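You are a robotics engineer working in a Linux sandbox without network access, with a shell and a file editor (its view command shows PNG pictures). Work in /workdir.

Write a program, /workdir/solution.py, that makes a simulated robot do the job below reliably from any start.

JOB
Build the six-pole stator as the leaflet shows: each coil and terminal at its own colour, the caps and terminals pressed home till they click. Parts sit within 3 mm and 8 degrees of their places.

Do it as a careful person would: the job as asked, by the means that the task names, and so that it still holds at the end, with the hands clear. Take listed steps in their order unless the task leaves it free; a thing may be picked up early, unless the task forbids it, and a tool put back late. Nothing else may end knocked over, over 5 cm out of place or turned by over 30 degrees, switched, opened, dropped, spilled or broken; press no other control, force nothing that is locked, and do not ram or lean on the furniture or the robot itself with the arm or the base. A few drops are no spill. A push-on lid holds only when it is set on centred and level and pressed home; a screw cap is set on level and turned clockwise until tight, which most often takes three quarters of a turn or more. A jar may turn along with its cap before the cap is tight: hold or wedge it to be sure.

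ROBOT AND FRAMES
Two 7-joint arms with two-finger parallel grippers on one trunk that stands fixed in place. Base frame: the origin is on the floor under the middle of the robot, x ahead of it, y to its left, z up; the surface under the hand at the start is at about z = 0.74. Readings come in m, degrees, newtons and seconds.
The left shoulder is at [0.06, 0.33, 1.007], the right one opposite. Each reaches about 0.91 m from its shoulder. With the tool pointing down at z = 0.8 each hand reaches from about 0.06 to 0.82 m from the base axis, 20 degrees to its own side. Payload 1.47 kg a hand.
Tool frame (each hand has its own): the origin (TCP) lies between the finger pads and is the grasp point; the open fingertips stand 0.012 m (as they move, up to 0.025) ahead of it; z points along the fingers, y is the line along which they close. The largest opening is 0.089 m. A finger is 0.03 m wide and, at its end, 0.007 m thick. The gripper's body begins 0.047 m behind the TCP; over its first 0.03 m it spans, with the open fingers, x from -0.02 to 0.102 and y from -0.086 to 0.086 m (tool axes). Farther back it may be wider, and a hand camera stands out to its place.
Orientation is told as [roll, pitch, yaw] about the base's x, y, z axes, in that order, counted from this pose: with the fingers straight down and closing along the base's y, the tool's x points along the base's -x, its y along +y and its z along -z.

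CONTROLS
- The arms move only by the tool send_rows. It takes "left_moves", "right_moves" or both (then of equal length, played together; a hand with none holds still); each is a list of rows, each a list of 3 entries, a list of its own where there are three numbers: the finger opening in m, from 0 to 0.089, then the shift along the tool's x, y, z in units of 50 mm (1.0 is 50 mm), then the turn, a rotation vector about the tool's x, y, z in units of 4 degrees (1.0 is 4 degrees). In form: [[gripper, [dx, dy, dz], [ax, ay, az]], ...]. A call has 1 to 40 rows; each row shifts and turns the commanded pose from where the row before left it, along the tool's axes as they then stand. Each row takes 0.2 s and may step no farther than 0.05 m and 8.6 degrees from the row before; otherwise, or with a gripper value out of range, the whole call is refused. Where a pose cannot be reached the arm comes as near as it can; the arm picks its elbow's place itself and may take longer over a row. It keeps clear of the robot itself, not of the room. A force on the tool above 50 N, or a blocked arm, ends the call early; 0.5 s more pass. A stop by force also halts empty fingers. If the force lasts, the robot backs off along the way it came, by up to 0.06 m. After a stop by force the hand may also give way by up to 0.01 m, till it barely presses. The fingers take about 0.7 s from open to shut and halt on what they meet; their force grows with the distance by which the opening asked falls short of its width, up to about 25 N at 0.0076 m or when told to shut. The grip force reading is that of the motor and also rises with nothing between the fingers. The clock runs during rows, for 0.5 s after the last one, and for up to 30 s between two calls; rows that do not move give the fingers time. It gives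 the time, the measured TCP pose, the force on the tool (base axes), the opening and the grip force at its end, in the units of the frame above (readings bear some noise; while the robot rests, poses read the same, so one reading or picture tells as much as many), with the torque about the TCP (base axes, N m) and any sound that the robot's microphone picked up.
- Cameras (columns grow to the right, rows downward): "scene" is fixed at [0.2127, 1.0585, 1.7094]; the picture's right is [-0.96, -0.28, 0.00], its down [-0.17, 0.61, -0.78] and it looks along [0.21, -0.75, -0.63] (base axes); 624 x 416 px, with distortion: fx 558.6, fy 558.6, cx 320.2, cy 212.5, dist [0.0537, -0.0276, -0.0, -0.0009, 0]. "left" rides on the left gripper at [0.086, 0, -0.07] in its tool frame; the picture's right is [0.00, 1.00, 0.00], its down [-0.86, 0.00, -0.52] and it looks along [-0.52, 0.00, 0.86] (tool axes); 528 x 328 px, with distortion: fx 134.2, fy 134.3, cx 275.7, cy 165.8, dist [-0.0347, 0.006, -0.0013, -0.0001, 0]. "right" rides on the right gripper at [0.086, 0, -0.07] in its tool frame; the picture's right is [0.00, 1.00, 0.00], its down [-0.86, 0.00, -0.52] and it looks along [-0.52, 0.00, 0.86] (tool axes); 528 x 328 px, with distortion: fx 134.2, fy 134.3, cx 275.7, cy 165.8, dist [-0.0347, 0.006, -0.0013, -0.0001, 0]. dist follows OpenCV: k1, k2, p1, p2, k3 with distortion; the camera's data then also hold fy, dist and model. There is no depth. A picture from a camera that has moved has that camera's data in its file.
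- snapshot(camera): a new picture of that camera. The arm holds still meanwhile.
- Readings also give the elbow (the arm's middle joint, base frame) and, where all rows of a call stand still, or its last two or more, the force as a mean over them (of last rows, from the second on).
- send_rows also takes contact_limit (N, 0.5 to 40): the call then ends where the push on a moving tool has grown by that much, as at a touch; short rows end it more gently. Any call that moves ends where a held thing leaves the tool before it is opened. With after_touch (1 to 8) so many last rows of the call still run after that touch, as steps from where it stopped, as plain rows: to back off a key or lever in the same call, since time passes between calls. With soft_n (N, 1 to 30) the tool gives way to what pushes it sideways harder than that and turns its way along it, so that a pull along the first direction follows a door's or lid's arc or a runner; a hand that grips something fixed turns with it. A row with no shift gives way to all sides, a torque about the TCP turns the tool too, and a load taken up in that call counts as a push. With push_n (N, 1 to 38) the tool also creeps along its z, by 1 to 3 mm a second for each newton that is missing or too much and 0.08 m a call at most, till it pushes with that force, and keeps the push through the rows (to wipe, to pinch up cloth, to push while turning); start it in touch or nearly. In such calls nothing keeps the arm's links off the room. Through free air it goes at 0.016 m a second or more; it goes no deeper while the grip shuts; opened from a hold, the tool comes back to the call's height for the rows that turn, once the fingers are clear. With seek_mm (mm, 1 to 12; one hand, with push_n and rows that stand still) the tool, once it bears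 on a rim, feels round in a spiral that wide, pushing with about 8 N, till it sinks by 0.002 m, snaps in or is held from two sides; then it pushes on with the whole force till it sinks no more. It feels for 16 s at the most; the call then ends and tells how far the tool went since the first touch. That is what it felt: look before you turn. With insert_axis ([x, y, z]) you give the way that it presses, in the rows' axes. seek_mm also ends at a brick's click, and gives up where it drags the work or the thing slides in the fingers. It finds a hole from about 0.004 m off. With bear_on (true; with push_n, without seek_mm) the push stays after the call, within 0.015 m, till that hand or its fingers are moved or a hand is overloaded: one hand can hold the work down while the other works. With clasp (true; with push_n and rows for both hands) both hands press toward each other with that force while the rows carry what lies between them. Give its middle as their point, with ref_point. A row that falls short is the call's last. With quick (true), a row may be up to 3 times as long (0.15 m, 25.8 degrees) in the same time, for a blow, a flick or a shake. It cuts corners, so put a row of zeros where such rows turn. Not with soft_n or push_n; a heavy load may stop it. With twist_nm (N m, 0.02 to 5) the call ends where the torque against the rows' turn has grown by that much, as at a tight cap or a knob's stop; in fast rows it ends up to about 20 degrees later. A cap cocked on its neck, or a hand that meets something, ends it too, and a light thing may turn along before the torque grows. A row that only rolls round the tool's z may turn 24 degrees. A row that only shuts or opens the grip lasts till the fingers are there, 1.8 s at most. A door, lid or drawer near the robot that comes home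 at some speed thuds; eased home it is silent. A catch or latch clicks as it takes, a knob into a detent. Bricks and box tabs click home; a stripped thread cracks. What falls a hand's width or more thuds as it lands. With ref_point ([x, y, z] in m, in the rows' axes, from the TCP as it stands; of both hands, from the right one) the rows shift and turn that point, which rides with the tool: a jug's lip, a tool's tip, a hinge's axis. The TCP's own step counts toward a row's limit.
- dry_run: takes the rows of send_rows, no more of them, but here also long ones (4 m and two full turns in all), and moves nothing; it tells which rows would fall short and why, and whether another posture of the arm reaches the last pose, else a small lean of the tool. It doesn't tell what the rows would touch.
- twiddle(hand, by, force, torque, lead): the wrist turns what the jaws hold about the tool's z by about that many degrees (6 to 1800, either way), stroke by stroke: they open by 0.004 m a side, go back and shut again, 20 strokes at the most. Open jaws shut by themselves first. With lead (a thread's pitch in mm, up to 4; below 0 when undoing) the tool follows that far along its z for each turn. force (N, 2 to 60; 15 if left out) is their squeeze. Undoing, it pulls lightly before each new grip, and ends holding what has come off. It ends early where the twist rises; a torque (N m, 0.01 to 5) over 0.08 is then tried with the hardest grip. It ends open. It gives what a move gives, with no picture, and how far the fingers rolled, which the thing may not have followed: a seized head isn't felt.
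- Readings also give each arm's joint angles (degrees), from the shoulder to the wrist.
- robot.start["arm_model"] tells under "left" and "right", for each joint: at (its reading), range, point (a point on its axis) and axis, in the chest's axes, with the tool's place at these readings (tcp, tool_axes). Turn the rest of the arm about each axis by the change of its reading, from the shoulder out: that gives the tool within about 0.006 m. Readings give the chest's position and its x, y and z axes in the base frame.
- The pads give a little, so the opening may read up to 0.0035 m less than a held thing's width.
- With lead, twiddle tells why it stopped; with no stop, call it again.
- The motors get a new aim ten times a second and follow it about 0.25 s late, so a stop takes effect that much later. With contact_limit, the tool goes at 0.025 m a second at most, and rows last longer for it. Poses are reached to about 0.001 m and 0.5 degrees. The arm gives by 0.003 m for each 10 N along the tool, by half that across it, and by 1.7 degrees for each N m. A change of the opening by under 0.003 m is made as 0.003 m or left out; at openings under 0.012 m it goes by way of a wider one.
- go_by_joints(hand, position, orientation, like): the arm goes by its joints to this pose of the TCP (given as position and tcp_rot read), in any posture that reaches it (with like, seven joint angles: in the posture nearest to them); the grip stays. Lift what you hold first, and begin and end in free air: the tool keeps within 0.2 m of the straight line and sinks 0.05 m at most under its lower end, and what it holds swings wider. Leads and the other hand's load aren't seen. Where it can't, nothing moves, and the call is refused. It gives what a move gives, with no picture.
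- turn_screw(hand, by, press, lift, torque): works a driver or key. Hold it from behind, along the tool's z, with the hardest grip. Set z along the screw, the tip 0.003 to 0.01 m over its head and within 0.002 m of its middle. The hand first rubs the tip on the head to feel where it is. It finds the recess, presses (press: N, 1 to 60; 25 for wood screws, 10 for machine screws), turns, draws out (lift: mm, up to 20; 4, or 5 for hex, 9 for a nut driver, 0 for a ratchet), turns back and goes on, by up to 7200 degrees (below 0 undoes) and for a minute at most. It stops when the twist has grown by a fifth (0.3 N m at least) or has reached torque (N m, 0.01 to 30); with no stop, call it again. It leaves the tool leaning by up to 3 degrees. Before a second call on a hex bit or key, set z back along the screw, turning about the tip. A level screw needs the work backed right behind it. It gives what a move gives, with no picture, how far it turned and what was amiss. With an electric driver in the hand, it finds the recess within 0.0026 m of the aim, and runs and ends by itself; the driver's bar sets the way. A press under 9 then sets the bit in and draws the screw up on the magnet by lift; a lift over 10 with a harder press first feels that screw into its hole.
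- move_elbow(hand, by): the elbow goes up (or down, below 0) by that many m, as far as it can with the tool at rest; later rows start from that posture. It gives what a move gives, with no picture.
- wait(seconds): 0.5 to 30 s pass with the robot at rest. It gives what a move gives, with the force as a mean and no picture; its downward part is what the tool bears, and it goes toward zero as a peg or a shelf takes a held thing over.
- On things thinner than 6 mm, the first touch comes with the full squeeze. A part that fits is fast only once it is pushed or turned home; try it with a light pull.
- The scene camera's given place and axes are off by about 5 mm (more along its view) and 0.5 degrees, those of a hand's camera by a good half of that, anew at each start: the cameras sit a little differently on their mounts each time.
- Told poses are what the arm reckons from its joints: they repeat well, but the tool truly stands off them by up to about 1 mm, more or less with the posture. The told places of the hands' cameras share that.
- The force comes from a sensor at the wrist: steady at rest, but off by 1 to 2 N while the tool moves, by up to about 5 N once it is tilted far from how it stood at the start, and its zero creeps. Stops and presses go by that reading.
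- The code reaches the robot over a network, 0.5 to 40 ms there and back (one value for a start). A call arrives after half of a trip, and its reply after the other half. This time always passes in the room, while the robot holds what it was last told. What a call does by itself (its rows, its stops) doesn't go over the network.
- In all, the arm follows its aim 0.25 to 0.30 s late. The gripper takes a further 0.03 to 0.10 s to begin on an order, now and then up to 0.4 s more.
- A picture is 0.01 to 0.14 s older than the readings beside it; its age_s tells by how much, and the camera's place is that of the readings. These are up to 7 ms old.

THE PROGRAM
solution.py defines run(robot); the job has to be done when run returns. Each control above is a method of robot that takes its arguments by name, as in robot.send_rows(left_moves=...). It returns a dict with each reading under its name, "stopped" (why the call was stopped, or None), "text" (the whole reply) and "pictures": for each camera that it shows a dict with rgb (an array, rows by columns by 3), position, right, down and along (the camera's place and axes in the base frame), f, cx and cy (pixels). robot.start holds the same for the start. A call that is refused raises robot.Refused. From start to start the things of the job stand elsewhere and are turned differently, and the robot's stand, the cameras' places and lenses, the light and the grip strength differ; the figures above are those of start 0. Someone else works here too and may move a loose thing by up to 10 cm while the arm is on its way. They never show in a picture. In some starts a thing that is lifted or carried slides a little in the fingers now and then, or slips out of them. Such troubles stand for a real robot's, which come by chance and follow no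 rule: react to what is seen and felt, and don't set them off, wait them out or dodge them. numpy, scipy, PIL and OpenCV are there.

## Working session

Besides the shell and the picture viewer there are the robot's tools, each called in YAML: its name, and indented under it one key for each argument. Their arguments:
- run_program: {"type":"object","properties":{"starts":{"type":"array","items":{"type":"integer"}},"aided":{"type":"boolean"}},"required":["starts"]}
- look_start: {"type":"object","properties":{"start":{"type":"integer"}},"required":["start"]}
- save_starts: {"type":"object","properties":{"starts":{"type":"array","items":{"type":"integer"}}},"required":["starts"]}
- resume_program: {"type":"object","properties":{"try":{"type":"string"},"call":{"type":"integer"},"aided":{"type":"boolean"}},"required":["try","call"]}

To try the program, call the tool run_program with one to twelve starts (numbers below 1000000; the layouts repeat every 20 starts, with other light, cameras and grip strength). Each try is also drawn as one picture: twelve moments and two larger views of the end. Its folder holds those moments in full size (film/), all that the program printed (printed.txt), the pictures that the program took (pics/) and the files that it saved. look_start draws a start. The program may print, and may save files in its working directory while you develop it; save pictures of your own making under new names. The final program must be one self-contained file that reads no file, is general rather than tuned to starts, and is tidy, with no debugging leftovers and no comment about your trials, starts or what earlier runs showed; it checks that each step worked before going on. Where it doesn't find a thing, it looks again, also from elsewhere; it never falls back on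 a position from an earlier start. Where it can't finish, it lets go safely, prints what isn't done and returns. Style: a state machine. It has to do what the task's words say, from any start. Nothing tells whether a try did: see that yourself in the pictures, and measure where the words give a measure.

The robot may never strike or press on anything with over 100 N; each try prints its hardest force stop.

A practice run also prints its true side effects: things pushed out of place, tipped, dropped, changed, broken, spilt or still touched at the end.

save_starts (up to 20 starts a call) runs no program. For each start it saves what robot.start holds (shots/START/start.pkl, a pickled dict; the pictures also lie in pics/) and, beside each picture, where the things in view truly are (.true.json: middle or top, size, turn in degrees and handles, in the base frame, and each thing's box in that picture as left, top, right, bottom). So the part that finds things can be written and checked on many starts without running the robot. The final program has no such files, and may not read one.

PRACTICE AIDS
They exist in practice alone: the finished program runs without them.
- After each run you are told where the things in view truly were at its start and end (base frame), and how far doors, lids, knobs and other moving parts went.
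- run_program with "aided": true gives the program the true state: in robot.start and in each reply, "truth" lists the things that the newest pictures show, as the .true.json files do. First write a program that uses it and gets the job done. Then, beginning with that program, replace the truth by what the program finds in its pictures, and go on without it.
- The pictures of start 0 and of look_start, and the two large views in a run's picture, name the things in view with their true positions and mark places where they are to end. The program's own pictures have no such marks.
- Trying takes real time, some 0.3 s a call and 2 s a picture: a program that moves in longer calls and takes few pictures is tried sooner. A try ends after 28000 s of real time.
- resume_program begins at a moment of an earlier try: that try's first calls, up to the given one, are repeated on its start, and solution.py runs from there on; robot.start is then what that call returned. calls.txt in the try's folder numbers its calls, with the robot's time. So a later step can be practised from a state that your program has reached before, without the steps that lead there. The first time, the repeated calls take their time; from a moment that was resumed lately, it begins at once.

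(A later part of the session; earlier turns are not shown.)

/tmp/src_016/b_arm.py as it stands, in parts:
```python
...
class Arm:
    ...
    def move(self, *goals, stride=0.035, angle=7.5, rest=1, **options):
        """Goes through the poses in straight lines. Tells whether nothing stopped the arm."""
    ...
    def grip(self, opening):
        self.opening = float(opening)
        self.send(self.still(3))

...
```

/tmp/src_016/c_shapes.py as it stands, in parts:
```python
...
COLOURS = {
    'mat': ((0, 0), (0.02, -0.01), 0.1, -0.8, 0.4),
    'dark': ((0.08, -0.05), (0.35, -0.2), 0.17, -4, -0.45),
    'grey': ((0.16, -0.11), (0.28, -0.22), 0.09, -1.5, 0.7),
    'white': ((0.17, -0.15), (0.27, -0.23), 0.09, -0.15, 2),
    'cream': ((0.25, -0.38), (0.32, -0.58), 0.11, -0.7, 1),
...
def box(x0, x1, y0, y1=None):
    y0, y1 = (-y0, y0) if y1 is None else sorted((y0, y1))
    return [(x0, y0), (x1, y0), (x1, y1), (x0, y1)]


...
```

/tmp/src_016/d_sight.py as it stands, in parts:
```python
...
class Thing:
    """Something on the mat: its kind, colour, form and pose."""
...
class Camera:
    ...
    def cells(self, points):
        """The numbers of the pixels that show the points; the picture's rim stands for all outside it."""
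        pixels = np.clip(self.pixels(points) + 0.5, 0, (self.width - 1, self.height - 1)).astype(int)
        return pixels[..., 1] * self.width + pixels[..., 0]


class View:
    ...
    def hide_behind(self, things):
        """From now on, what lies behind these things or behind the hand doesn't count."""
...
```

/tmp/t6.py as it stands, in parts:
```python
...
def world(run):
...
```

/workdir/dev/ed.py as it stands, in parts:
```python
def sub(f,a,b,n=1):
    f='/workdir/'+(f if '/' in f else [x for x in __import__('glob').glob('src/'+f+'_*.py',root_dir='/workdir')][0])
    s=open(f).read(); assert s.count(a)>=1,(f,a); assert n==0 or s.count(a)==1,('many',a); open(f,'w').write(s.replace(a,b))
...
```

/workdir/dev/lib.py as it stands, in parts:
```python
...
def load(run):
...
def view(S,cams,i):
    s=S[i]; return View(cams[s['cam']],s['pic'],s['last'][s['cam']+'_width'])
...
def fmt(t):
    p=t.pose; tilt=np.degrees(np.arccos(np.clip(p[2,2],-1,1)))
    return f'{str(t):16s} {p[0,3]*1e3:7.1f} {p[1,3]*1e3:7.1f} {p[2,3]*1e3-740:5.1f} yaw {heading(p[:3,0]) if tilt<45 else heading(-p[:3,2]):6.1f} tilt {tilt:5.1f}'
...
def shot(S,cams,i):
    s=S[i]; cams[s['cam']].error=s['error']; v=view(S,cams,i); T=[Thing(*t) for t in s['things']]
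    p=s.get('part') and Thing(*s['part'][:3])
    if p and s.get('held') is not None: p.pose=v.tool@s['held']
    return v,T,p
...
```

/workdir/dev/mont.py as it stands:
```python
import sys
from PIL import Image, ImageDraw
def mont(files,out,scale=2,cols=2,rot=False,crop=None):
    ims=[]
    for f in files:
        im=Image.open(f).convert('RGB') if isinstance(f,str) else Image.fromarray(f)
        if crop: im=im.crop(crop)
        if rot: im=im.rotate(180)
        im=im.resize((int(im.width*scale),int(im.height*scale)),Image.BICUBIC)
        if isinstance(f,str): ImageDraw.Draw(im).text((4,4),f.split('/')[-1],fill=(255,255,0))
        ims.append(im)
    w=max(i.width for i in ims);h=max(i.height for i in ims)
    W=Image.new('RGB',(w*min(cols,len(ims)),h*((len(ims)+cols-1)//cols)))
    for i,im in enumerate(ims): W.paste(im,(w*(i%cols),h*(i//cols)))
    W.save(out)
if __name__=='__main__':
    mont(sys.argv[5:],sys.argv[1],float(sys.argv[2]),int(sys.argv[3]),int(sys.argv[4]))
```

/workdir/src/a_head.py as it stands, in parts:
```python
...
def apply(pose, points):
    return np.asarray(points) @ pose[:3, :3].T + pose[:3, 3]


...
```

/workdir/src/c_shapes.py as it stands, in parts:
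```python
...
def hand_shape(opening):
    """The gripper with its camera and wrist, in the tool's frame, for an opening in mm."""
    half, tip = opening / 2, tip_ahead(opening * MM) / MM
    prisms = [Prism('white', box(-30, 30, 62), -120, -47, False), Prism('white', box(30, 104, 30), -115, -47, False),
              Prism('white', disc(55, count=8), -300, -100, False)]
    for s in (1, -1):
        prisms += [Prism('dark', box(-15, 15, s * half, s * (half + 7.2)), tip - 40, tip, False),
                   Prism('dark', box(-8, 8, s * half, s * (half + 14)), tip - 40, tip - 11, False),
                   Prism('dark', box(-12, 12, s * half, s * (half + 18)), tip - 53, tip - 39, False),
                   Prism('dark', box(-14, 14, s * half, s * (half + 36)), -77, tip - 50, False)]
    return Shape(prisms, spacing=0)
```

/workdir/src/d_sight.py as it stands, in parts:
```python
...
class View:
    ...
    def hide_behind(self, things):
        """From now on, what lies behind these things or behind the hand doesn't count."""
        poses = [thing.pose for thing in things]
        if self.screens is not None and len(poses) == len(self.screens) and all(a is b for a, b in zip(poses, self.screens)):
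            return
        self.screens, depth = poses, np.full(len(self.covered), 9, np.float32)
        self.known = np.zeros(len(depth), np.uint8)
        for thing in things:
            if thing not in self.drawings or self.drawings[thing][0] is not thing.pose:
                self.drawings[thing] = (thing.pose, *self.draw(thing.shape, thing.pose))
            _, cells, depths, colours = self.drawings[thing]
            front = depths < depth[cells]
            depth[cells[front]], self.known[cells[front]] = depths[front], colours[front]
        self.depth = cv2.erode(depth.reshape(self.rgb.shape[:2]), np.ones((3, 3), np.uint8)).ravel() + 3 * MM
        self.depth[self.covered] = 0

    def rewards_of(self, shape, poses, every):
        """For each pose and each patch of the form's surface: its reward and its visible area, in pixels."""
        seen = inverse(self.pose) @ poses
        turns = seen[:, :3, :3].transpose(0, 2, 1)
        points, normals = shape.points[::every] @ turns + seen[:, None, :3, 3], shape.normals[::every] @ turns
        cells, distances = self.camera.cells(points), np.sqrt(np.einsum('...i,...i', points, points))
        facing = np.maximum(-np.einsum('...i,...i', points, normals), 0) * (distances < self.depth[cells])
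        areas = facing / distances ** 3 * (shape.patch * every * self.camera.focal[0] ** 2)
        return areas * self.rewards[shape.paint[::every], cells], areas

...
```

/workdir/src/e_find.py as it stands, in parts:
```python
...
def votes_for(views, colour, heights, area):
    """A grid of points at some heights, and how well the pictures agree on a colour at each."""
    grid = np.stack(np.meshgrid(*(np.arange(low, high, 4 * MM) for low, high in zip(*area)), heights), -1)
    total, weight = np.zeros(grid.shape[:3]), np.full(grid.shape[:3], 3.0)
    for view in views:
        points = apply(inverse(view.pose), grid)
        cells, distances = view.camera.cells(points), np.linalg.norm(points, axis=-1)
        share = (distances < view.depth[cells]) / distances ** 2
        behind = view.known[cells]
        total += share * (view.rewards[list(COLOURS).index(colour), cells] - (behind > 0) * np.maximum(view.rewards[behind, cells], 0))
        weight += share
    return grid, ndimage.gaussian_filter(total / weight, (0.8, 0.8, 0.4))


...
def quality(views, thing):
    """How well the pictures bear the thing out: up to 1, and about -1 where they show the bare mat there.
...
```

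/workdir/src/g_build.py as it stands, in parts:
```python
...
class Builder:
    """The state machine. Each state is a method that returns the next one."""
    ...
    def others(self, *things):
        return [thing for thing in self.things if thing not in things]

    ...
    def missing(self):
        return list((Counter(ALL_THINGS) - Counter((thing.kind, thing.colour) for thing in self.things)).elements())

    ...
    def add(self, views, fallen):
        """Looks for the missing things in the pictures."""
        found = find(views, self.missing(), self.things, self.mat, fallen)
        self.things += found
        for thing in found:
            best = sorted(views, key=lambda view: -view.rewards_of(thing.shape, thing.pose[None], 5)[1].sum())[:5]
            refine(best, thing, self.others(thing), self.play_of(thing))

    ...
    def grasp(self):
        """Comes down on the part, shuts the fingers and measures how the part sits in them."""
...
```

```bash
cd /workdir; cat src/g_build.py src/z_run.py; cat mk.sh; cat dev/p_drop.py; cat dev/rec.py
```

```text
# ------------------------------------------------------------------ the job

ON_TABLE = freedom([5, 5, 0.001], [0.001, 0.001, 20])
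ASKEW = freedom([5, 5, 2.5], [4, 4, 20])
IN_FINGERS = freedom([2, 1.5, 3], [2, 3, 3])
AS_SEEN_NOW = freedom([1.5, 1.5, 0.3], [0.01, 0.01, 0.3])
ALL_THINGS = [(kind, '') for kind in FIXTURES] + [(step.kind, step.colour) for steps in ORDER for step in steps]

# Where a hand looks from, beside the housing on its own side: ahead, outward, height, and its turn.
LOOKOUTS = ((0.1, 0.15, 0.97, 0), (0.12, 0.4, 0.97, 30), (-0.1, 0.42, 0.97, 50), (-0.02, 0.28, 0.95, 180),
            (0.0, 0.02, 0.9, 180), (0.0, 0.02, 0.9, 90), (-0.02, 0.0, 0.9, 0), (0.0, 0.0, 0.9, -90))

# Offsets in mm along and across the pads from where the pictures put a seat, in the order in which they are tried.
PECKS = sorted(itertools.product(np.arange(-3.3, 3.4, 1.1), np.arange(-1.6, 1.7, 0.8)),
               key=lambda offset: np.hypot(offset[0] + 0.2, 1.7 * offset[1]))[:19]
PRESS_FORCES = (12, 22, 30, 38)
MOST_TRIES = 20


def looking_down(x, y, z, yaw):
    return tool_pose([x, y, z], [0, 0, yaw])


class Builder:
    """The state machine. Each state is a method that returns the next one."""

    def __init__(self, robot):
        self.robot, self.sounds = robot, Counter()
        self.arms = [Arm(robot, side, self.sounds) for side in ('left', 'right')]
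        self.cameras = {arm: Camera(robot.start['pictures'][arm.side], arm.pose) for arm in self.arms}
        self.arm = None
        self.mat, self.things, self.lost = np.array(BENCH), [], []
        self.seated, self.unclicked, self.loosened = {}, set(), []
        self.move, self.origin, self.held = None, None, None
        self.tries, self.setbacks = Counter(), []

    def run(self):
        state = self.survey
        while state:
            state = state()

    # -------------------------------------------------------------- helpers

    @property
    def planner(self):
        return Planner(self.arms, self.things, self.mat, self.arm, self.setbacks)

    def one(self, kind):
        return next((thing for thing in self.things if thing.kind == kind), None)

    def others(self, *things):
        return [thing for thing in self.things if thing not in things]

    def loose_parts(self):
        return [thing for thing in self.others(*(move.part for move in self.seated.values())) if thing.kind not in FIXTURES]

    def missing(self):
        return list((Counter(ALL_THINGS) - Counter((thing.kind, thing.colour) for thing in self.things)).elements())

    def open_steps(self):
        """What is left of the leaflet's present step."""
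        return next(filter(None, ([step for step in steps if step not in self.seated] for steps in ORDER)), [])

    def may_try(self, what):
        """Counts one more try at the present step. Tells whether there have been few enough."""
        self.tries[what] += 1
        return self.tries[what] <= MOST_TRIES

    def forget(self, thing):
        self.things = self.others(thing)
        self.lost.append(thing)

    def holding(self):
        return self.arm.width > 3 * MM

    def holding_well(self):
        """Whether the fingers stand as far apart as planned. That matters less on the way to the mat."""
        slack = 0 if self.move.step else 5 * MM
        return self.holding() and -5 * MM - slack < self.arm.width - self.move.grasp.width < 3 * MM + slack

    def look(self):
        picture = self.robot.snapshot(camera=self.arm.side)['pictures'][self.arm.side]
        return View(self.cameras[self.arm], picture, self.arm.width)

    def travel(self, goal, load=None):
        """Takes the working hand over all things to the pose. Tells whether it got there."""
        arm = self.arm
        *way, goal = self.planner.route(arm, goal, load)
        if not arm.move(*way):
            return False
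        if arm.short() or arm.wound_up():
            above, arm.aim = self.planner.within_reach(arm, at_height(way[-1], max(way[-1][2, 3], TABLE + 0.2))), arm.pose
            if not arm.move(at_height(arm.aim, max(arm.aim[2, 3], above[2, 3]))):
                return False
            arm.jump(above)
            if not arm.move(*self.planner.route(arm, goal, load)[:-1]) or arm.short():
                arm.aim = arm.pose
                return False
        if apart(arm.aim, goal)[0] > MM and not arm.feel(goal, 8, 0.005):
            return False
        arm.trim()
        return not arm.stopped

    def park(self):
        outward = self.arm.chain.outward
        self.travel(looking_down(0.32, 0.56 * outward, 1.04, 45 * outward))
        self.arm = None

    def use(self, arm):
        if self.arm not in (None, arm):
            self.park()
        self.arm = arm

    def look_from(self, x, y, z, yaw):
        self.arm.opening = OPEN
        self.travel(self.planner.within_reach(self.arm, looking_down(x, y, z, yaw)))
        return self.look()

    def add(self, views, fallen):
        """Looks for the missing things in the pictures."""
        found = find(views, self.missing(), self.things, self.mat, fallen)
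        self.things += found
        for thing in found:
            best = sorted(views, key=lambda view: -view.rewards_of(thing.shape, thing.pose[None], 5)[1].sum())[:5]
            refine(best, thing, self.others(thing), self.play_of(thing))

    def play_of(self, thing):
        """How far a resting thing may be from its reckoned pose."""
        if is_upright(thing.pose) and is_square(thing.pose):
            return ON_TABLE
        points = apply(thing.pose, thing.shape.points)
        propped = any(other.shape.gap(apply(inverse(other.pose), points)).min() < 0 for other in self.others(thing))
        return ON_TABLE if thing.kind in ROUND and is_square(thing.pose) and not propped else ASKEW

    def forget_moved(self, views):
        """Forgets the loose parts that the pictures no longer show in their places. Tells whether there were any."""
        gone = []
        for thing in self.loose_parts():
            near = [view for view in views if np.linalg.norm(view.pose[:3, 3] - thing.centre) < 0.33]
            for view in near:
                view.hide_behind(self.others(thing))
            merit, area = quality(near, thing) if near else (0, 0)
            if merit < 0 and area > 30:
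                gone.append(thing)
                log('   gone', fmt(thing), merit, area)
        for thing in gone:
            self.forget(thing)
        return bool(gone)

    def seat_seen(self, view, part, step):
        """The pose of the part's seat as this picture shows it."""
        base = self.one(SEATS[part.kind].base)
        reckoned = base.pose
        adjust([view], [(base, base.pose, AS_SEEN_NOW)], [*self.others(part), part])
        log('  base', (base.pose - reckoned)[:3, 3] * 1e3, fmt(base))
        seat, base.pose = seat_pose(step, base), reckoned
        return unrolled(seat, part.pose) if part.kind in ROUND else seat

    # -------------------------------------------------------------- states: getting to know the bench

    def survey(self):
        """Finds the housing, measures each camera's mount on it, and then finds all the other things."""
        left, right = self.arms
        self.use(right)
        views = [View(self.cameras[arm], self.robot.start['pictures'][arm.side], arm.width) for arm in self.arms]
        for arm in (left, right):
            self.use(arm)
            outward = arm.chain.outward
            own = [self.look_from(0.38, 0.13 * outward, 0.97, 5 * outward)]
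            for x, y, yaw in ((0.46, 0, 0), (0.42, 0.3, -30), (0.42, -0.05, -40), (0.4, 0.1, 180)):
                if not (self.one('housing') and self.one('leaflet')):
                    own.append(self.look_from(x, y * outward, 1.0, yaw * outward))
                    wanted = [(kind, '') for kind in ('housing', 'leaflet') if not self.one(kind)]
                    self.things += find(views + own, wanted, self.things, find_mat(views + own))
            housing = self.one('housing')
            if housing is None:
                return self.finish
            x, y = housing.pose[:2, 3]
            own += [self.look_from(x + ahead, y + aside * outward, z, yaw * outward) for ahead, aside, z, yaw in LOOKOUTS]
            housing.pose = climb(own, housing.shape, housing.pose, ON_TABLE, every=10)
            for reaches in ((6, 5, 4, 3, 2), (3, 2, 1.5, 1.2)):
                adjust(own, [(housing, housing.pose, ON_TABLE * 2)], reaches=reaches, mounts=True)
                refine(own, housing, [], ON_TABLE)
            views += own
        views = views[2:]
        self.mat = find_mat(views)
        self.things = [housing]
        self.add(views, False)
        return self.choose

    def search(self):
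        """Looks for missing things from several sides: where they were last, and then all over the mat."""
        if not self.may_try('search'):
            return self.finish
        sought = {(thing.kind, thing.colour) for thing in self.lost + self.open_steps()}
        twist, (x, y) = 23 * (self.tries['search'] - 1), self.one('housing').pose[:2, 3]
        rounds = [[(*thing.centre[:2], 0.92, twist + yaw) for yaw in (0, 90, 180, 270)] for thing in self.lost[-2:]]
        sides = [[(x + ahead, y + aside * outward, z, twist + yaw * outward) for ahead, aside, z, yaw in LOOKOUTS[:6]] for outward in (1, -1)]
        rounds += sorted(sides, key=lambda poses: abs(poses[0][1] - (rounds or sides)[0][0][1]))
        views = []
        for poses in rounds:
            distances = {arm: np.linalg.norm(arm.chain.shoulder[:2] - poses[1][:2]) for arm in self.arms}
            if distances.get(self.arm, 1) > 0.62:
                self.use(min(distances, key=distances.get))
            views += [self.look_from(*pose) for pose in poses]
            self.forget_moved(views)
            self.add(views, True)
            if sought.isdisjoint(self.missing()):
                break
        self.lost = []
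        return self.choose

    # -------------------------------------------------------------- states: fetching a part

    def choose(self):
        """Plans the next move for the leaflet's next step."""
        steps = self.open_steps()
        if self.sounds['pop'] or not (steps or self.loosened):
            return self.inspect
        if self.loosened:
            self.move, self.sounds['click'] = self.seated[self.loosened[0]], 0
            return self.press
        self.move = self.planner.plan(self.loose_parts(), steps)
        if self.move is None:
            for part in self.loose_parts():
                if (part.kind, part.colour) == (steps[0].kind, steps[0].colour):
                    log('  NONE', fmt(part))
                    self.forget(part)
            return self.search
        if not self.may_try('move'):
            return self.finish
        self.use(self.move.arm)
        log('  plan', fmt(self.move.part), self.move.arm.side, self.move.step, 'cost', round(self.move.cost, 1), 'pick', tool_angles(self.move.part.pose @ self.move.grasp.tool), 'goal', self.move.goal[:3, 3] * 1e3, tool_angles(self.move.goal @ self.move.grasp.tool))
        return self.approach

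    def approach(self):
        """Goes to the part, and checks on the way that it and its neighbours still are where they were."""
        arm, part, planned = self.arm, self.move.part, self.move.part.pose
        tool = planned @ self.move.grasp.tool
        arm.opening = self.move.opening
        if not self.travel(raised(backed(tool, 0.04), 0.055)):
            self.setbacks.append((arm, tool, 6))
            return self.choose
        views = [self.look()]
        if self.forget_moved(views):
            return self.search
        arm.feel(backed(tool, 0.04), 6, 0.005)
        views.append(self.look())
        share = refine(views, part, self.others(part), self.play_of(part))
        log('  seen', fmt(part), share, quality(views, part), np.array(apart(planned, part.pose)) * (1e3, 1))
        if share < 0.3 or quality(views, part)[0] < 0.2:
            self.forget(part)
            return self.search
        if part.kind in ROUND:
            part.pose = unrolled(part.pose, planned)
        return self.grasp if all(np.less(apart(planned, part.pose), (4 * MM, 7))) else self.choose

    def grasp(self):
        """Comes down on the part, shuts the fingers and measures how the part sits in them."""
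        arm, part, grasp = self.arm, self.move.part, self.move.grasp
        tool = part.pose @ grasp.tool
        spare = max(0, TABLE + 5 * MM - apply(tool, hand_shape(round(grasp.width / MM)).corners)[:, 2].min())
        if arm.feel(raised(backed(tool, 0.025), spare), 6, 0.005):
            arm.trim()
            if arm.feel(raised(tool, spare), 5, 0.004):
                arm.feel(tool, 2.5, 0.001)
                arm.grip(0)
        if arm.opening > 0 or not self.holding_well():
            return self.let_be
        view, self.origin = self.look(), part.pose
        poses = [at_height(view.tool @ shift(y=y * MM) @ inverse(grasp.tool), part.pose[2, 3]) for y in (0, -1.5, 1.5)]
        share = best_fit([view], part, poses, shift(*part.centre), freedom([1.5, 1.5, 0.2], [0.5, 0.5, 2]), self.others(part))
        self.held, self.things = inverse(view.tool) @ part.pose, self.others(part)
        log('  held', share, quality([view], part), off_nominal(self))
        if arm.feel(raised(arm.aim, 0.02), 25, 0.005):
            return self.carry
        return self.let_be if self.holding() else self.dropped

    def let_be(self):
        """The part can't be taken in this way, or isn't where it seemed to be."""
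        arm, move = self.arm, self.move
        self.setbacks.append((arm, move.part.pose @ move.grasp.tool, 2))
        arm.grip(max(move.opening, arm.width + 4 * MM))
        arm.move(backed(arm.aim, 0.04), stride=0.01)
        self.held = None
        self.forget(move.part)
        return self.search

    def carry(self):
        """Takes the part to just above its goal."""
        arm, move = self.arm, self.move
        tool = move.goal @ inverse(self.held)
        hover = raised(tool, SEATS[move.part.kind].hover * MM if move.step else 0.015)
        self.travel(hover, apply(self.held, move.part.shape.corners))
        if not self.holding():
            return self.dropped
        if all(np.less(apart(arm.pose, hover), (8 * MM, 4))):
            return self.set_down if not move.step else self.align if self.holding_well() else self.put_back
        return self.set_down if move.goal is self.origin else self.put_back

    def dropped(self):
        """The part has left the fingers."""
        self.move.part.pose, self.held = self.arm.pose @ self.held, None
        self.forget(self.move.part)
        self.arm.move(raised(self.arm.aim, 0.03), stride=0.01)
        return self.search

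    def put_back(self):
        """The part can't be fitted as it is held: it goes back to where it lay, to be taken anew."""
        self.setbacks.append((self.arm, self.move.goal @ self.move.grasp.tool, 2))
        self.move = self.move._replace(goal=self.origin, step=None)
        return self.carry

    def set_down(self):
        """Lowers the part till it stands."""
        arm = self.arm
        height = (self.move.goal @ inverse(self.held))[2, 3]
        if arm.feel(at_height(arm.aim, height + 0.01), 4, 0.004):
            arm.feel(at_height(arm.aim, height - 1.5 * MM), 3, 0.0015)
        return self.release if self.holding() else self.dropped

    def release(self):
        """Opens the fingers and draws the hand back."""
        arm, move, part = self.arm, self.move, self.move.part
        arm.grip(max(arm.width + (4.5 if move.step else 10) * MM, 0.0125))
        part.pose, self.held = arm.pose @ self.held, None
        if not move.step:
            part.pose = shift(*(part.centre - apply(move.goal, part.shape.centre))[:2]) @ move.goal
        self.things.append(part)
        arm.move(backed(arm.aim, 0.025), raised(backed(arm.aim, 0.04), 0.015), stride=0.01)
        return self.check if move.step else self.choose

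    # -------------------------------------------------------------- states: fitting it

    def align(self):
        """Measures where the seat is. The ring, which may yield in the fingers, is measured in the same picture."""
        part, view = self.move.part, self.look()
        part.pose = view.tool @ self.held
        if part.kind == 'ring':
            pads = view.tool @ shift(z=0.02)
            poses = [pads @ shift(0, y * MM, z * MM) @ turn('z', yaw) @ inverse(pads) @ grip
                     for grip in (part.pose, view.tool @ inverse(self.move.grasp.tool))
                     for y, z, yaw in itertools.product((0, -2.7, 2.7), (-1, 3), (0, -3, 3))]
            best_fit([view], part, poses, pads, IN_FINGERS, self.things)
            share = fit_ring([view], part, pads, IN_FINGERS, self.things)
            self.held = inverse(view.tool) @ part.pose
            log('  tight', share, off_nominal(self))
            if share < 0.5:
                return self.put_back
        self.move = self.move._replace(goal=self.seat_seen(view, part, self.move.step))
        return self.insert

    def insert(self):
        """Lowers the part into its seat by feel, trying beside the seat if it is held up."""
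        arm, kind, goal = self.arm, self.move.part.kind, self.move.goal
        seat, tool = SEATS[kind], goal @ inverse(self.held)
        across = unit(tool[:3, 1] * (1, 1, 0))
        ways, outward = np.c_[np.cross(UP, across), across] * MM, goal[:3, 0] * MM
        force, stride = (4 if kind == 'ring' else 7), (0.003 if kind in ('coil', 'wedge') else 0.0015)
        self.sounds['click'] = 0
        for offset in PECKS:
            wide, snug = (shift(*ways @ offset + outward * by) @ tool for by in (seat.wide, seat.snug))
            if arm.move(at_height(arm.aim, tool[2, 3] + seat.hover * MM), raised(wide, seat.hover * MM), stride=0.005):
                arm.trim()
                if arm.feel(raised(wide, seat.mouth * MM), 4, 0.003) and (seat.wide == seat.snug or arm.move(raised(snug, seat.mouth * MM))):
                    arm.feel(raised(snug, seat.lowest * MM), force, stride)
            log('  peck', tuple(np.round(offset, 1).tolist()), (arm.pose - snug)[:3, 3] * 1e3)
            if not self.holding():
                return self.dropped
            if arm.pose[2, 3] - tool[2, 3] < seat.inside * MM or self.sounds['click']:
                return self.release
        return self.put_back

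    def check(self):
        """Looks whether the part stands in its seat, and how deep."""
        part, step = self.move.part, self.move.step
        self.arm.grip(0.06)
        view = self.look()
        seat = self.seat_seen(view, part, step)
        share = best_fit([view], part, [seat, at_height(seat, part.pose[2, 3])], seat, freedom([0.5, 0.5, 3], [1, 1, 2]),
                         self.others(part), (4, 3, 2, 1.5, 1.2))
        proud = part.pose[2, 3] - seat[2, 3]
        log('  check', share, quality([view], part), (inverse(seat) @ part.pose)[:3, 3] * 1e3, np.degrees(rotvec(inverse(seat) @ part.pose)))
        if quality([view], part)[0] < 0:
            self.forget(part)
            return self.search
        if part.kind == 'ring':
            return self.note_seated if proud < 2.5 * MM else self.choose
        self.move, part.pose = self.move._replace(goal=seat), raised(seat, max(0, proud))
        return self.press if part.kind in ROUND or proud > 3.5 * MM else self.note_seated

    def press(self):
        """Presses the part home with the shut fingertips; one that has a catch, harder and harder till it clicks."""
        move, part = self.move, self.move.part
        arm, tool = self.planner.pressing(apply(move.goal, (0, 0, part.shape.corners[:, 2].max())))
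        self.use(arm)
        arm.opening = 0
        if self.travel(raised(tool, part.pose[2, 3] - move.goal[2, 3] + 0.012)):
            arm.feel(raised(tool, -0.003), 3, 0.0015)
            for force in PRESS_FORCES if part.kind in ROUND else PRESS_FORCES[:1]:
                arm.send(arm.still(10), push_n=force, soft_n=2)
                arm.aim = arm.pose
                log('  press', force, (arm.pose - tool)[:3, 3] * 1e3, self.sounds['click'])
                if self.sounds['click']:
                    break
            if part.kind in ROUND and not self.sounds['click'] and self.tries['press']:
                arm.move(raised(arm.aim, -0.05), stride=0.002, rest=0, soft_n=2, contact_limit=40)
                arm.aim = arm.pose
                log('  press', 45, (arm.pose - tool)[:3, 3] * 1e3, self.sounds['click'])
        home = self.sounds['click'] or move.step in self.loosened if part.kind in ROUND else arm.pose[2, 3] - tool[2, 3] < 2 * MM
        arm.move(raised(arm.aim, 0.04), stride=0.005)
        arm.trim()
        self.tries['press'] += 1
        if not home and self.tries['press'] < 3:
            self.setbacks.append((arm, tool, 2))
            return self.check
        if not home:
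            self.unclicked.add(move.step)
        return self.note_seated

    def note_seated(self):
        move = self.move
        if move.part.kind != 'ring':
            move.part.pose = move.goal
        self.seated[move.step], self.tries, self.setbacks = move, Counter(), []
        self.loosened = [step for step in self.loosened if step != move.step]
        return self.choose

    # -------------------------------------------------------------- states: the end

    def inspect(self):
        """Looks the stator over from two sides. After a catch was heard to pop, all are pressed again."""
        x, y = self.one('housing').pose[:2, 3]
        views = [self.look_from(x, y, 0.92, yaw) for yaw in (-130, 130)]
        for step, move in list(self.seated.items()):
            if step.kind in ROUND:
                for view in views:
                    view.hide_behind(self.others(move.part))
                log('  inspect', step, quality(views, move.part))
                if quality(views, move.part)[0] < 0.1:
                    self.forget(self.seated.pop(step).part)
        if self.sounds.pop('pop', 0):
            self.loosened = [step for step in self.seated if step.kind in ROUND]
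        return self.search if self.lost else self.choose if self.open_steps() or self.loosened else self.finish

    def finish(self):
        if self.arm:
            self.park()
        left = [step for steps in ORDER for step in steps if step not in self.seated or step in self.unclicked]
        print('Not done: ' + ', '.join(f'{step.colour} {step.kind} at {step.angle} degrees'.strip() for step in left) if left else 'Done.')


def run(robot):
    Builder(robot).run()
#!/bin/bash
# mk.sh final | mk.sh [dev files...]
cd /workdir
if [ "$1" = final ]; then cat src/[a-g]_*.py src/z_run.py | grep -vE '^\s*log\(' > solution.py; else cat src/[a-g]_*.py "$@" dev/rec.py > solution.py; fi
python3 -c "import ast;ast.parse(open('solution.py').read())"

# ---- dev: forced drops
DROP_P=dict(coil=0.5,wedge=0.4,ring=0.8,cap=0.4,terminal=0.4); DROP_RANGE=(0.15,1.0)
def prepare(b):
    rng=np.random.default_rng(int(abs(b.arms[0].pose[0,3])*1e5)+int(abs(b.cameras[b.arms[0]].focal[0])*100)); done=set(); plain=b.carry; search=b.search
    def carry():
        m=b.move; arm=b.arm
        if m.step and m.step not in done and not b.tries['search']:
            done.add(m.step)
            if rng.random()<DROP_P[m.part.kind]:
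                hover=raised(m.goal@inverse(b.held),SEATS[m.part.kind].hover*MM)
                path=b.planner.route(arm,hover,apply(b.held,m.part.shape.corners))[:-1]
                rows=[r for g in path for r in arm.rows_to(g,0.035,7.5)]
                k=min(len(rows)-1,3+int((len(rows)-3)*rng.uniform(*DROP_RANGE)))
                rows=[list(r) for r in rows[:k+2]]
                for r in rows[k:]: r[0]=min(0.089,arm.width+0.025)
                rows+=[[rows[-1][0],[0,0,0],[0,0,0]]]*3
                for f in range(0,len(rows),40): arm.send(rows[f:f+40])
                arm.aim=arm.pose; arm.grip(0); log('FORCED DROP',m.part,(arm.pose@b.held)[:3,3]*1e3-b.one('housing').pose[:3,3]*1e3)
                return b.dropped
        return plain()
    def search2():
        return b.finish if b.tries['search']>=5 else search()
    search2.__name__='search'; b.carry=carry; b.search=search2

# ---- dev recorder
import pickle, time as _time, traceback
np.set_printoptions(precision=1,suppress=True,linewidth=190)
SHOTS=[]; STATE=['start']
def fmt(t):
    p=t.pose; tilt=np.degrees(np.arccos(np.clip(p[2,2],-1,1)))
    return f'{str(t):16s} {p[0,3]*1e3:7.1f} {p[1,3]*1e3:7.1f} {p[2,3]*1e3-740:5.1f} yaw {heading(p[:3,0]) if tilt<45 else heading(-p[:3,2]):6.1f} tilt {tilt:5.1f}'
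LOG=open('log.txt','w')
def log(*a): print(*a,file=LOG,flush=True)
def off_nominal(b):
    d=b.held@b.move.grasp.tool; return (apply(d,(0,0,0.02))-(0,0,0.02))*1e3,np.degrees(rotvec(d))
class Spy:
    def __init__(s,robot): s.r=robot; s.start=robot.start; s.Refused=robot.Refused; s.last=robot.start; s.n=0
    def snapshot(s,camera):
        r=s.r.snapshot(camera=camera); s.n+=1; b=s.b
        SHOTS.append(dict(tag=STATE[0],cam=camera,pic=r['pictures'][camera],truth=r.get('truth'),last={k:v for k,v in s.last.items() if k not in('pictures','truth')},
            error=b.cameras[b.arm].error.copy(),held=b.held,part=b.move and (b.move.part.kind,b.move.part.colour,b.move.part.pose,b.move.grasp.tool,b.move.goal,b.move.step and tuple(b.move.step)),things=[(t.kind,t.colour,t.pose.copy()) for t in b.things]))
        log(f'   [{s.n}] shot {len(SHOTS)-1}'); return r
    def __getattr__(s,name):
        f=getattr(s.r,name)
        def g(**k):
            s.n+=1
            try: r=f(**k)
            except s.Refused as e: log('REFUSED',name,e); raise
            if name=='dry_run': return r
            s.last=r; h=k.get('hand') or ('left' if 'left_moves' in k else 'right')
            ex=[l for l in r['text'].split('\n') if not l.startswith(('left_','right_','chest','time','stopped','left joints','right joints'))]
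            log(f"   [{s.n}] {name[:4]} {h[0]} t{r['time']:.0f} n{len(k.get(h+'_moves',[]))}",np.array(r[h+'_position'])*1e3,r[h+'_tcp_rot'],'F',r[h+'_contact_force'],'w',round(r[h+'_width']*1e3,1),(r['stopped'] or '')[:60],*ex)
            return r
        return g
def run(robot):
    pickle.dump({k:v for k,v in robot.start.items()},open('start.pkl','wb'))
    spy=Spy(robot); b=spy.b=Builder(spy); state=b.survey
    if 'prepare' in globals(): state=prepare(b) or state
    try:
        while state:
            STATE[0]=state.__name__; log('STATE',STATE[0],getattr(b,'move',None) and (str(b.move.part),b.move.step and b.move.step.angle)); t=_time.process_time(); state=state()
            if _time.process_time()-t>3: log('   cpu',round(_time.process_time()-t,1))
            if STATE[0] in('survey','search'):
                for t in b.things: log('  ',fmt(t))
                log('missing',b.missing(),b.mat.ravel()*1e3,[(c.error[:3]*1e3,np.degrees(c.error[3:])*10) for c in b.cameras.values()])
                if STATE[0]=='survey': pickle.dump(dict(things=[(t.kind,t.colour,t.pose) for t in b.things],mat=b.mat,errors={a.side:c.error for a,c in b.cameras.items()}),open('world.pkl','wb'))
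    except Exception: log(traceback.format_exc()); print(traceback.format_exc()[-600:])
    pickle.dump(SHOTS,open('shots.pkl','wb'))
```

```bash
cd /workdir; cat dev/lib.py; cat dev/ed.py; cat /tmp/v.py; cat /tmp/t32.py; ls runs | tail -12; ls /tmp/*.py
```

```text
import sys,pickle,json,time,glob,os
sys.path.insert(0,'/workdir/dev')
from mont import mont
for f in sorted(glob.glob('/workdir/src/[a-y]_*.py')): exec(compile(open(f).read(),f,'exec'))
np.set_printoptions(precision=2,suppress=True,linewidth=190)
def load(run):
    S=pickle.load(open(f'/workdir/runs/{run}/shots.pkl','rb')); cams={}
    p=f'/workdir/runs/{run}/start.pkl'
    if os.path.exists(p):
        st=pickle.load(open(p,'rb'))
        for h in ('left','right'): cams[h]=Camera(st['pictures'][h],tool_pose(st[h+'_position'],st[h+'_tcp_rot']))
    for s in S:
        h=s['cam']; l=s['last']
        if h not in cams: cams[h]=Camera(s['pic'],tool_pose(l[h+'_position'],l[h+'_tcp_rot']))
    return S,cams
def view(S,cams,i):
    s=S[i]; return View(cams[s['cam']],s['pic'],s['last'][s['cam']+'_width'])
def truths(S):
    out=[]
    for s in S:
        for t in s['truth'] or []:
            n=t['name']; c=np.array(t['centre'])
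            if any(np.linalg.norm(c-o[1])<0.004 for o in out): continue
            out.append((t,c))
    T=[]
    for t,c in out:
        n=t['name']; col=n.split('-')[0].split()[0]; P=shift(c[0],c[1],t['foot_top_z'][0])@turn('z',t['yaw'])
        if 'coil' in n: T.append(Thing('coil',col,P@shift(-0.0015)))
        elif 'wedge' in n: T.append(Thing('wedge','',P@shift(0.0011)))
        elif 'ring' in n: T.append(Thing('ring','',P@turn('z',90)))
        elif 'cap' in n: T.append(Thing('cap','',P))
        elif 'terminal' in n and t['size'][2]<0.02: T.append(Thing('terminal',col,P@shift(z=0.007)@turn('y',-90)@shift(z=-0.0185)))
    return T
def overlay(v,things,scale=3,crop=None,mask=True):
    im=cv2.resize(v.rgb.astype(np.uint8),None,fx=scale,fy=scale,interpolation=cv2.INTER_CUBIC)
    if mask:
        m=cv2.resize(v.covered.reshape(v.rgb.shape[:2]).astype(np.uint8),None,fx=scale,fy=scale,interpolation=cv2.INTER_NEAREST)
        im[(m>0)&(cv2.erode(m,np.ones((3,3)))==0)]=(0,255,255)
    for t in things:
        v.hide_behind([o for o in things if o is not t])
        if hasattr(t.shape,'edge_points'):
            p,miss,r,w=v.edges(t,1.5); uv=v.camera.pixels(p)
        else:
            h=t.shape.hulls[0]; n=len(h)//2; pr=[(i,(i+1)%n) for i in range(n)]+[(i,i+n) for i in range(n)]
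            uv=v.camera.pixels(apply(inverse(v.pose)@t.pose,np.concatenate([np.linspace(h[a],h[b],60) for a,b in pr]))); w=np.ones(len(uv)); miss=0*w
        for q,ww,m in zip(uv,w,miss):
            x,y=((q+0.5)*scale-0.5).round().astype(int)
            im[max(y,0):y+1+(scale>3),max(x,0):x+1+(scale>3)]=(0,255,0) if ww>0.1 and abs(m)<0.5 else (255,0,255)
    if crop is not None:
        c=v.camera.pixels(apply(inverse(v.pose),crop[0])); r=crop[1]
        im=cv2.getRectSubPix(im,(2*r*scale,2*r*scale),tuple(float(a) for a in ((c+0.5)*scale).round()))
    return im[::-1,::-1].copy()
def fmt(t):
    p=t.pose; tilt=np.degrees(np.arccos(np.clip(p[2,2],-1,1)))
    return f'{str(t):16s} {p[0,3]*1e3:7.1f} {p[1,3]*1e3:7.1f} {p[2,3]*1e3-740:5.1f} yaw {heading(p[:3,0]) if tilt<45 else heading(-p[:3,2]):6.1f} tilt {tilt:5.1f}'
def log(*a): pass
def shot(S,cams,i):
    s=S[i]; cams[s['cam']].error=s['error']; v=view(S,cams,i); T=[Thing(*t) for t in s['things']]
    p=s.get('part') and Thing(*s['part'][:3])
    if p and s.get('held') is not None: p.pose=v.tool@s['held']
    return v,T,p
def bright(im,g=.6): return (255*(im/255.)**g).astype(np.uint8)
def sub(f,a,b,n=1):
    f='/workdir/'+(f if '/' in f else [x for x in __import__('glob').glob('src/'+f+'_*.py',root_dir='/workdir')][0])
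    s=open(f).read(); assert s.count(a)>=1,(f,a); assert n==0 or s.count(a)==1,('many',a); open(f,'w').write(s.replace(a,b))
def cut(f,a,b,new):
    f='/workdir/'+(f if '/' in f else [x for x in __import__('glob').glob('src/'+f+'_*.py',root_dir='/workdir')][0])
    s=open(f).read(); i=s.index(a); j=s.index(b,i) if b else len(s); open(f,'w').write(s[:i]+new+s[j:])
"""v.py RUN i j k [-s scale] [-r radius]: overlays"""
exec(open('/workdir/dev/lib.py').read())
a=sys.argv[1:]; opt=lambda k,d:(float(a[a.index(k)+1]) if k in a else d)
S,cams=load(a[0]); idx=[int(x) for x in itertools.takewhile(str.isdigit,a[1:])]; ims=[]; sc=int(opt('-s',3)); r=int(opt('-r',80))
for i in idx:
    v,T,p=shot(S,cams,i); T=[t for t in T if p is None or np.linalg.norm(t.centre-p.centre)>1e-4]
    c=np.array([opt('-x',0),opt('-y',0),opt('-z',780)])*MM if '-x' in a else p.centre
    show=[] if '-n' in a else [t for t in T if t.kind!='leaflet' and np.linalg.norm(t.centre-c)<0.15]+([p] if '-p' not in a else [])
    ims.append(bright(overlay(v,show,sc,(c,r),False),.75))
n=int(opt('-c',4))
while len(ims)%n and len(ims)>n: ims.append(ims[0]*0)
cv2.imwrite('/tmp/a.png',np.vstack([np.hstack(ims[k:k+n]) for k in range(0,len(ims),n)])[...,::-1])
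exec(open('/workdir/dev/lib.py').read())
def builder(run,i):
    S,cams=load(run); st=pickle.load(open(f'/workdir/runs/{run}/start.pkl','rb')); w=pickle.load(open(f'/workdir/runs/{run}/world.pkl','rb'))
    b=Builder(type('R',(),dict(start=st))); b.mat=w['mat']; b.things=[Thing(*t) for t in S[i]['things']]; b.arm=b.arms[S[i]['cam']=='right']
    return b,S,cams
if __name__=='__main__':
    b,S,cams=builder('016_start64',55); P=b.planner
    p=[t for t in b.things if t.kind=='coil' and not is_upright(t.pose)][0]; print(fmt(p),p.pose.round(2))
    pts=points_of(b.others(p))
    for g in grasps_for(p):
        t=p.pose@g.tool
        if lean_of(t)<66: print(tool_angles(t).round(),round(lean_of(g.tool)),round(g.width*1e3),round(g.cost,1),'own',round(clearance(g.tool,g.width+2*MM,p.shape.points)*1e3,1),P.taking(p,g,pts),[round(P.strain(a,t),1) for a in b.arms])
    print(np.array(P.free_spots(p)).T)
    v,T,_=shot(S,cams,58)
    cv2.imwrite('/tmp/a.png',np.hstack([bright(overlay(shot(S,cams,i)[0],[p]*(i%2),5,(p.centre,40),False)) for i in (58,59,60,61)])[...,::-1])
015_start49
016_start64
016_start67
016_start68
016_start70
016_start71
016_start79
017_start100
017_start102
017_start105
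017_start109
mock
/tmp/e1.py
/tmp/t.py
/tmp/t1.py
/tmp/t10.py
/tmp/t11.py
/tmp/t12.py
/tmp/t13.py
/tmp/t14.py
/tmp/t15.py
/tmp/t16.py
/tmp/t17.py
/tmp/t18.py
/tmp/t19.py
/tmp/t2.py
/tmp/t20.py
/tmp/t21.py
/tmp/t22.py
/tmp/t23.py
/tmp/t24.py
/tmp/t25.py
/tmp/t3.py
/tmp/t30.py
/tmp/t31.py
/tmp/t32.py
/tmp/t33.py
/tmp/t34.py
/tmp/t35.py
/tmp/t4.py
/tmp/t5.py
/tmp/t6.py
/tmp/t7.py
/tmp/t8.py
/tmp/t9.py
/tmp/v.py
```

```bash
cd /workdir; cp -r src /tmp/src_017; cat > dev/srch.py <<'EOF'
"""srch.py RUN...: replays the first round of each search and compares with the truth"""
exec(open('/workdir/dev/lib.py').read())
def episodes(run):
    S,cams=load(run); i=0
    while i<len(S):
        if S[i]['tag']=='search' and S[i-1]['tag']!='search':
            j=i
            while j<len(S) and S[j]['tag']=='search' and j<i+4: j+=1
            yield S,cams,list(range(i,j)); i=j
        else: i+=1
def truth_of(S,idx,t):
    best=None
    for i in idx:
        for q in S[i]['truth'] or []:
            if t.kind in q['name'] and t.colour in q['name']:
                d=np.linalg.norm(np.array(q['centre'])-t.centre)
                if best is None or d<best[0]: best=(d,q)
    return best
def replay(run,S,cams,idx,verbose=False):
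    st=pickle.load(open(f'/workdir/runs/{run}/start.pkl','rb')); w=pickle.load(open(f'/workdir/runs/{run}/world.pkl','rb'))
    b=Builder(type('R',(),dict(start=st))); b.mat=w['mat']; b.things=[Thing(*t) for t in S[idx[0]]['things']]
    views=[shot(S,cams,i)[0] for i in idx]; n=len(b.things); miss=b.missing(); t0=time.time()
    b.add(views,True); out=[]
    for t in b.things[n:]:
        for v in views: v.hide_behind(b.others(t))
        q=truth_of(S,idx,t); c=apply(t.pose,t.shape.corners)
        out.append(f'   {fmt(t)} c {(t.centre*1e3).round()} z {c[:,2].min()*1e3:.0f}-{c[:,2].max()*1e3:.0f} q{quality(views,t)[0]:.2f}'+(f" | off {q[0]*1e3:.1f} {(np.array(q[1]['foot_top_z'])*1e3).round()} yaw {q[1].get('yaw')}" if q else ' | no truth'))
    print(run,idx[0],'missing',[f'{c} {k}'.strip() for k,c in miss],f'{time.time()-t0:.0f}s'); print('\n'.join(out),flush=True)
    return b,views
if __name__=='__main__':
    for run in sys.argv[1:]:
        for S,cams,idx in episodes(run): replay(run,S,cams,idx)
EOF
(timeout 560 python3 dev/srch.py 017_start100 017_start102 017_start109 > /tmp/s_a0.txt 2>&1 &) ; timeout 560 python3 dev/srch.py 017_start105 > /tmp/s_b0.txt 2>&1; sleep 5; cat /tmp/s_a0.txt /tmp/s_b0.txt | cut -c1-170
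```

```text
017_start100 27 missing ['yellow coil'] 3s
   yellow coil        711.5    25.2  15.9 yaw -145.8 tilt  89.3 c [740.  43. 756.] z 739-774 q0.60 | off 0.9 [740. 774.] yaw -56.0
017_start100 45 missing ['green coil'] 4s
   green coil         549.0   150.4  19.1 yaw -148.6 tilt  90.0 c [578. 168. 758.] z 739-776 q0.78 | off 1.0 [740. 777.] yaw -149.0
017_start100 63 missing ['green coil'] 2s

017_start100 86 missing ['green coil'] 4s
   green coil         435.1   148.3  18.7 yaw  -82.5 tilt  93.6 c [432. 182. 757.] z 738-776 q0.29 | off 206.2 [791. 859.] yaw 135.0
017_start100 91 missing ['green coil'] 3s
   green coil         530.0    -0.0  -2.1 yaw  127.3 tilt  70.3 c [550. -26. 748.] z 723-770 q0.64 | off 75.8 [746. 814.] yaw -30.0
017_start100 98 missing ['wedge'] 5s
   wedge              538.4    90.3   0.0 yaw  -48.5 tilt   0.0 c [538.  91. 774.] z 740-808 q0.91 | off 1.0 [740. 807.] yaw -48.0
017_start102 22 missing ['yellow coil'] 2s
   yellow coil        313.6    34.2  17.0 yaw   75.3 tilt  90.3 c [306.   1. 757.] z 739-774 q0.60 | off 1.1 [740. 774.] yaw -15.0
017_start102 34 missing ['yellow coil'] 3s
   yellow coil        340.0    47.7  16.9 yaw -151.7 tilt  90.2 c [369.  65. 757.] z 740-774 q0.61 | off 0.8 [740. 774.] yaw 118.0
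017_start102 43 missing ['yellow coil'] 2s
   yellow coil        324.7    27.3  16.4 yaw  -89.6 tilt  89.7 c [323.  61. 757.] z 739-774 q0.59 | off 0.5 [740. 774.] yaw -180.0
017_start102 52 missing ['yellow coil'] 3s
   yellow coil        323.9    27.7  17.1 yaw  -90.5 tilt  90.2 c [323.  62. 757.] z 740-774 q0.57 | off 1.4 [740. 774.] yaw 179.0
017_start102 61 missing ['yellow coil'] 2s
   yellow coil        323.9    27.5  16.3 yaw  -90.0 tilt  89.8 c [322.  62. 756.] z 739-774 q0.61 | off 0.9 [740. 774.] yaw 180.0
017_start102 70 missing ['yellow coil'] 4s
   yellow coil        324.9    27.9  16.7 yaw  -90.4 tilt  89.5 c [324.  62. 757.] z 739-774 q0.63 | off 1.6 [740. 774.] yaw 179.0
017_start109 22 missing ['yellow coil'] 2s

017_start109 64 missing ['red coil'] 3s
   red coil           486.0   236.7   0.0 yaw   -3.5 tilt   0.0 c [487. 237. 774.] z 740-808 q0.67 | off 0.6 [740. 808.] yaw -3.0
017_start109 76 missing ['red coil'] 5s
   red coil           327.2   261.6  17.9 yaw   20.2 tilt  91.3 c [295. 251. 757.] z 740-775 q0.55 | off 1.2 [740. 774.] yaw 111.0
017_start109 94 missing ['wedge'] 5s
   wedge              280.1   -13.6   0.0 yaw  -95.8 tilt   0.0 c [280. -13. 774.] z 740-808 q0.86 | off 1.0 [740. 807.] yaw -96.0
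017_start109 121 missing ['wedge'] 4s
   wedge              422.3   164.5   0.0 yaw  -41.6 tilt   0.0 c [422. 165. 774.] z 740-808 q0.92 | off 1.5 [740. 807.] yaw -42.0
017_start109 138 missing ['ring'] 4s
   ring               448.5  -117.3  25.8 yaw    3.0 tilt  23.8 c [ 461. -119.  771.] z 741-808 q0.78 | off 0.7 [723. 816.] yaw -90.0
017_start109 158 missing ['cap'] 2s
   cap                269.5  -204.4 112.3 yaw -105.2 tilt  85.3 c [ 271. -197.  853.] z 845-861 q0.83 | off 173.7 [740. 755.] yaw -77.0
017_start109 163 missing ['cap'] 2s
   cap                192.6  -418.0   0.0 yaw   12.8 tilt   0.0 c [ 193. -418.  748.] z 740-755 q0.44 | off 132.4 [740. 755.] yaw -77.0
017_start105 32 missing ['green coil'] 2s
   green coil         444.0   222.0  16.1 yaw    0.8 tilt  90.1 c [410. 221. 758.] z 739-776 q0.78 | off 0.7 [740. 777.] yaw 177.0
017_start105 47 missing ['green coil'] 2s
   green coil         387.2    98.5  16.0 yaw -105.3 tilt  90.2 c [395. 132. 756.] z 739-773 q0.60 | off 1.3 [740. 774.] yaw 164.0
017_start105 54 missing ['green coil'] 5s
   green coil         354.7    65.0  16.0 yaw -153.6 tilt  90.7 c [386.  79. 756.] z 738-773 q0.58 | off 1.4 [740. 774.] yaw -63.0
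017_start105 72 missing ['red coil'] 3s
   red coil           527.6   253.7  16.5 yaw   28.0 tilt  92.1 c [497. 239. 755.] z 737-774 q0.61 | off 1.7 [740. 774.] yaw 119.0
017_start105 87 missing ['red coil'] 4s
   red coil           465.2   200.1  -0.0 yaw   34.1 tilt   0.0 c [466. 201. 774.] z 740-808 q0.59 | off 0.7 [740. 808.] yaw 34.0
017_start105 99 missing ['wedge'] 4s
   wedge              534.8    23.9  58.6 yaw    9.4 tilt  56.6 c [506.  19. 816.] z 789-842 q0.97 | off 1.4 [787. 842.] yaw 14.0
017_start105 109 missing ['wedge'] 4s
   wedge              535.9    24.0  64.8 yaw    8.9 tilt  63.1 c [506.  19. 819.] z 795-842 q0.91 | off 4.3 [787. 842.] yaw 14.0
017_start105 149 missing ['wedge'] 4s

017_start105 170 missing ['wedge'] 6s
   wedge              405.3    18.8  51.9 yaw -168.5 tilt   0.7 c [406.  19. 826.] z 792-859 q0.90 | off 0.6 [791. 859.] yaw -168.0
017_start105 204 missing ['wedge'] 4s
   wedge              443.7   125.1   8.4 yaw  -88.5 tilt  89.1 c [442. 159. 748.] z 739-764 q0.95 | off 0.9 [731. 765.] yaw 1.0
017_start105 210 missing ['wedge'] 5s
   wedge              448.4   123.2   8.6 yaw  -82.9 tilt  89.0 c [443. 157. 749.] z 739-765 q0.95 | off 1.1 [731. 765.] yaw 7.0
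017_start105 224 missing ['ring'] 5s
   ring               538.5  -270.9  -0.0 yaw   13.0 tilt   0.0 c [ 549. -268.  747.] z 740-754 q0.72 | off 0.6 [740. 754.] yaw -77.0
017_start105 241 missing ['cap'] 2s
   cap                411.0    88.3   7.5 yaw   24.3 tilt  90.0 c [404.  85. 748.] z 740-755 q0.82 | off 2.0 [738. 756.] yaw 115.0
017_start105 253 missing ['cap'] 3s
   cap                404.1    86.5   0.0 yaw    2.5 tilt   0.0 c [404.  87. 748.] z 740-755 q0.88 | off 2.1 [738. 756.] yaw 115.0
017_start105 259 missing ['cap'] 2s
   cap                405.1    88.4   0.0 yaw    4.4 tilt   0.0 c [405.  88. 748.] z 740-755 q0.79 | off 1.7 [738. 756.] yaw 117.0
017_start105 265 missing ['cap'] 2s
   cap                405.6    89.7   0.0 yaw   19.9 tilt   0.0 c [406.  90. 748.] z 740-755 q0.81 | off 1.6 [738. 756.] yaw 117.0
```

```bash
cd /workdir; python3 - <<'EOF'
exec(open('/workdir/dev/ed.py').read())
sub('c',"box(30, 104, 30)","box(30, 114, 30)")
sub('g',"""        self.setbacks.append((arm, move.part.pose @ move.grasp.tool, 2))
        arm.grip(max""","""        self.setbacks.append((arm, move.part.pose @ move.grasp.tool, 5))
        arm.grip(max""")
sub('d','''        """From now on, what lies behind these things or behind the hand doesn't count."""''','''        """From now on, what lies behind these things or behind the hand doesn't count, nor do the colours that they explain."""''')
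sub('d',"""        self.screens, depth = poses, np.full(len(self.covered), 9, np.float32)
        self.known = np.zeros(len(depth), np.uint8)
""","""        self.screens, depth = poses, np.full(len(self.covered), 9, np.float32)
        self.explained = np.zeros(len(depth), np.float32)
""")
sub('d',"""            depth[cells[front]], self.known[cells[front]] = depths[front], colours[front]
""","""            depth[cells[front]] = depths[front]
            self.explained[cells[front]] = 0.85 * np.maximum(self.rewards[colours[front], cells[front]], 0)
""")
sub('d',"""        return areas * self.rewards[shape.paint[::every], cells], areas""","""        return areas * (self.rewards[shape.paint[::every], cells] - self.explained[cells]), areas""")
sub('e',"""        behind = view.known[cells]
        total += share * (view.rewards[list(COLOURS).index(colour), cells] - (behind > 0) * np.maximum(view.rewards[behind, cells], 0))
""","""        total += share * (view.rewards[list(COLOURS).index(colour), cells] - view.explained[cells])
""")
EOF
python3 /tmp/v.py 017_start105 253 254 255 256 257 258 263 264 -x 405 -y 87 -z 748 -r 22 -s 8 -n -p
```

```text
(no output)
```

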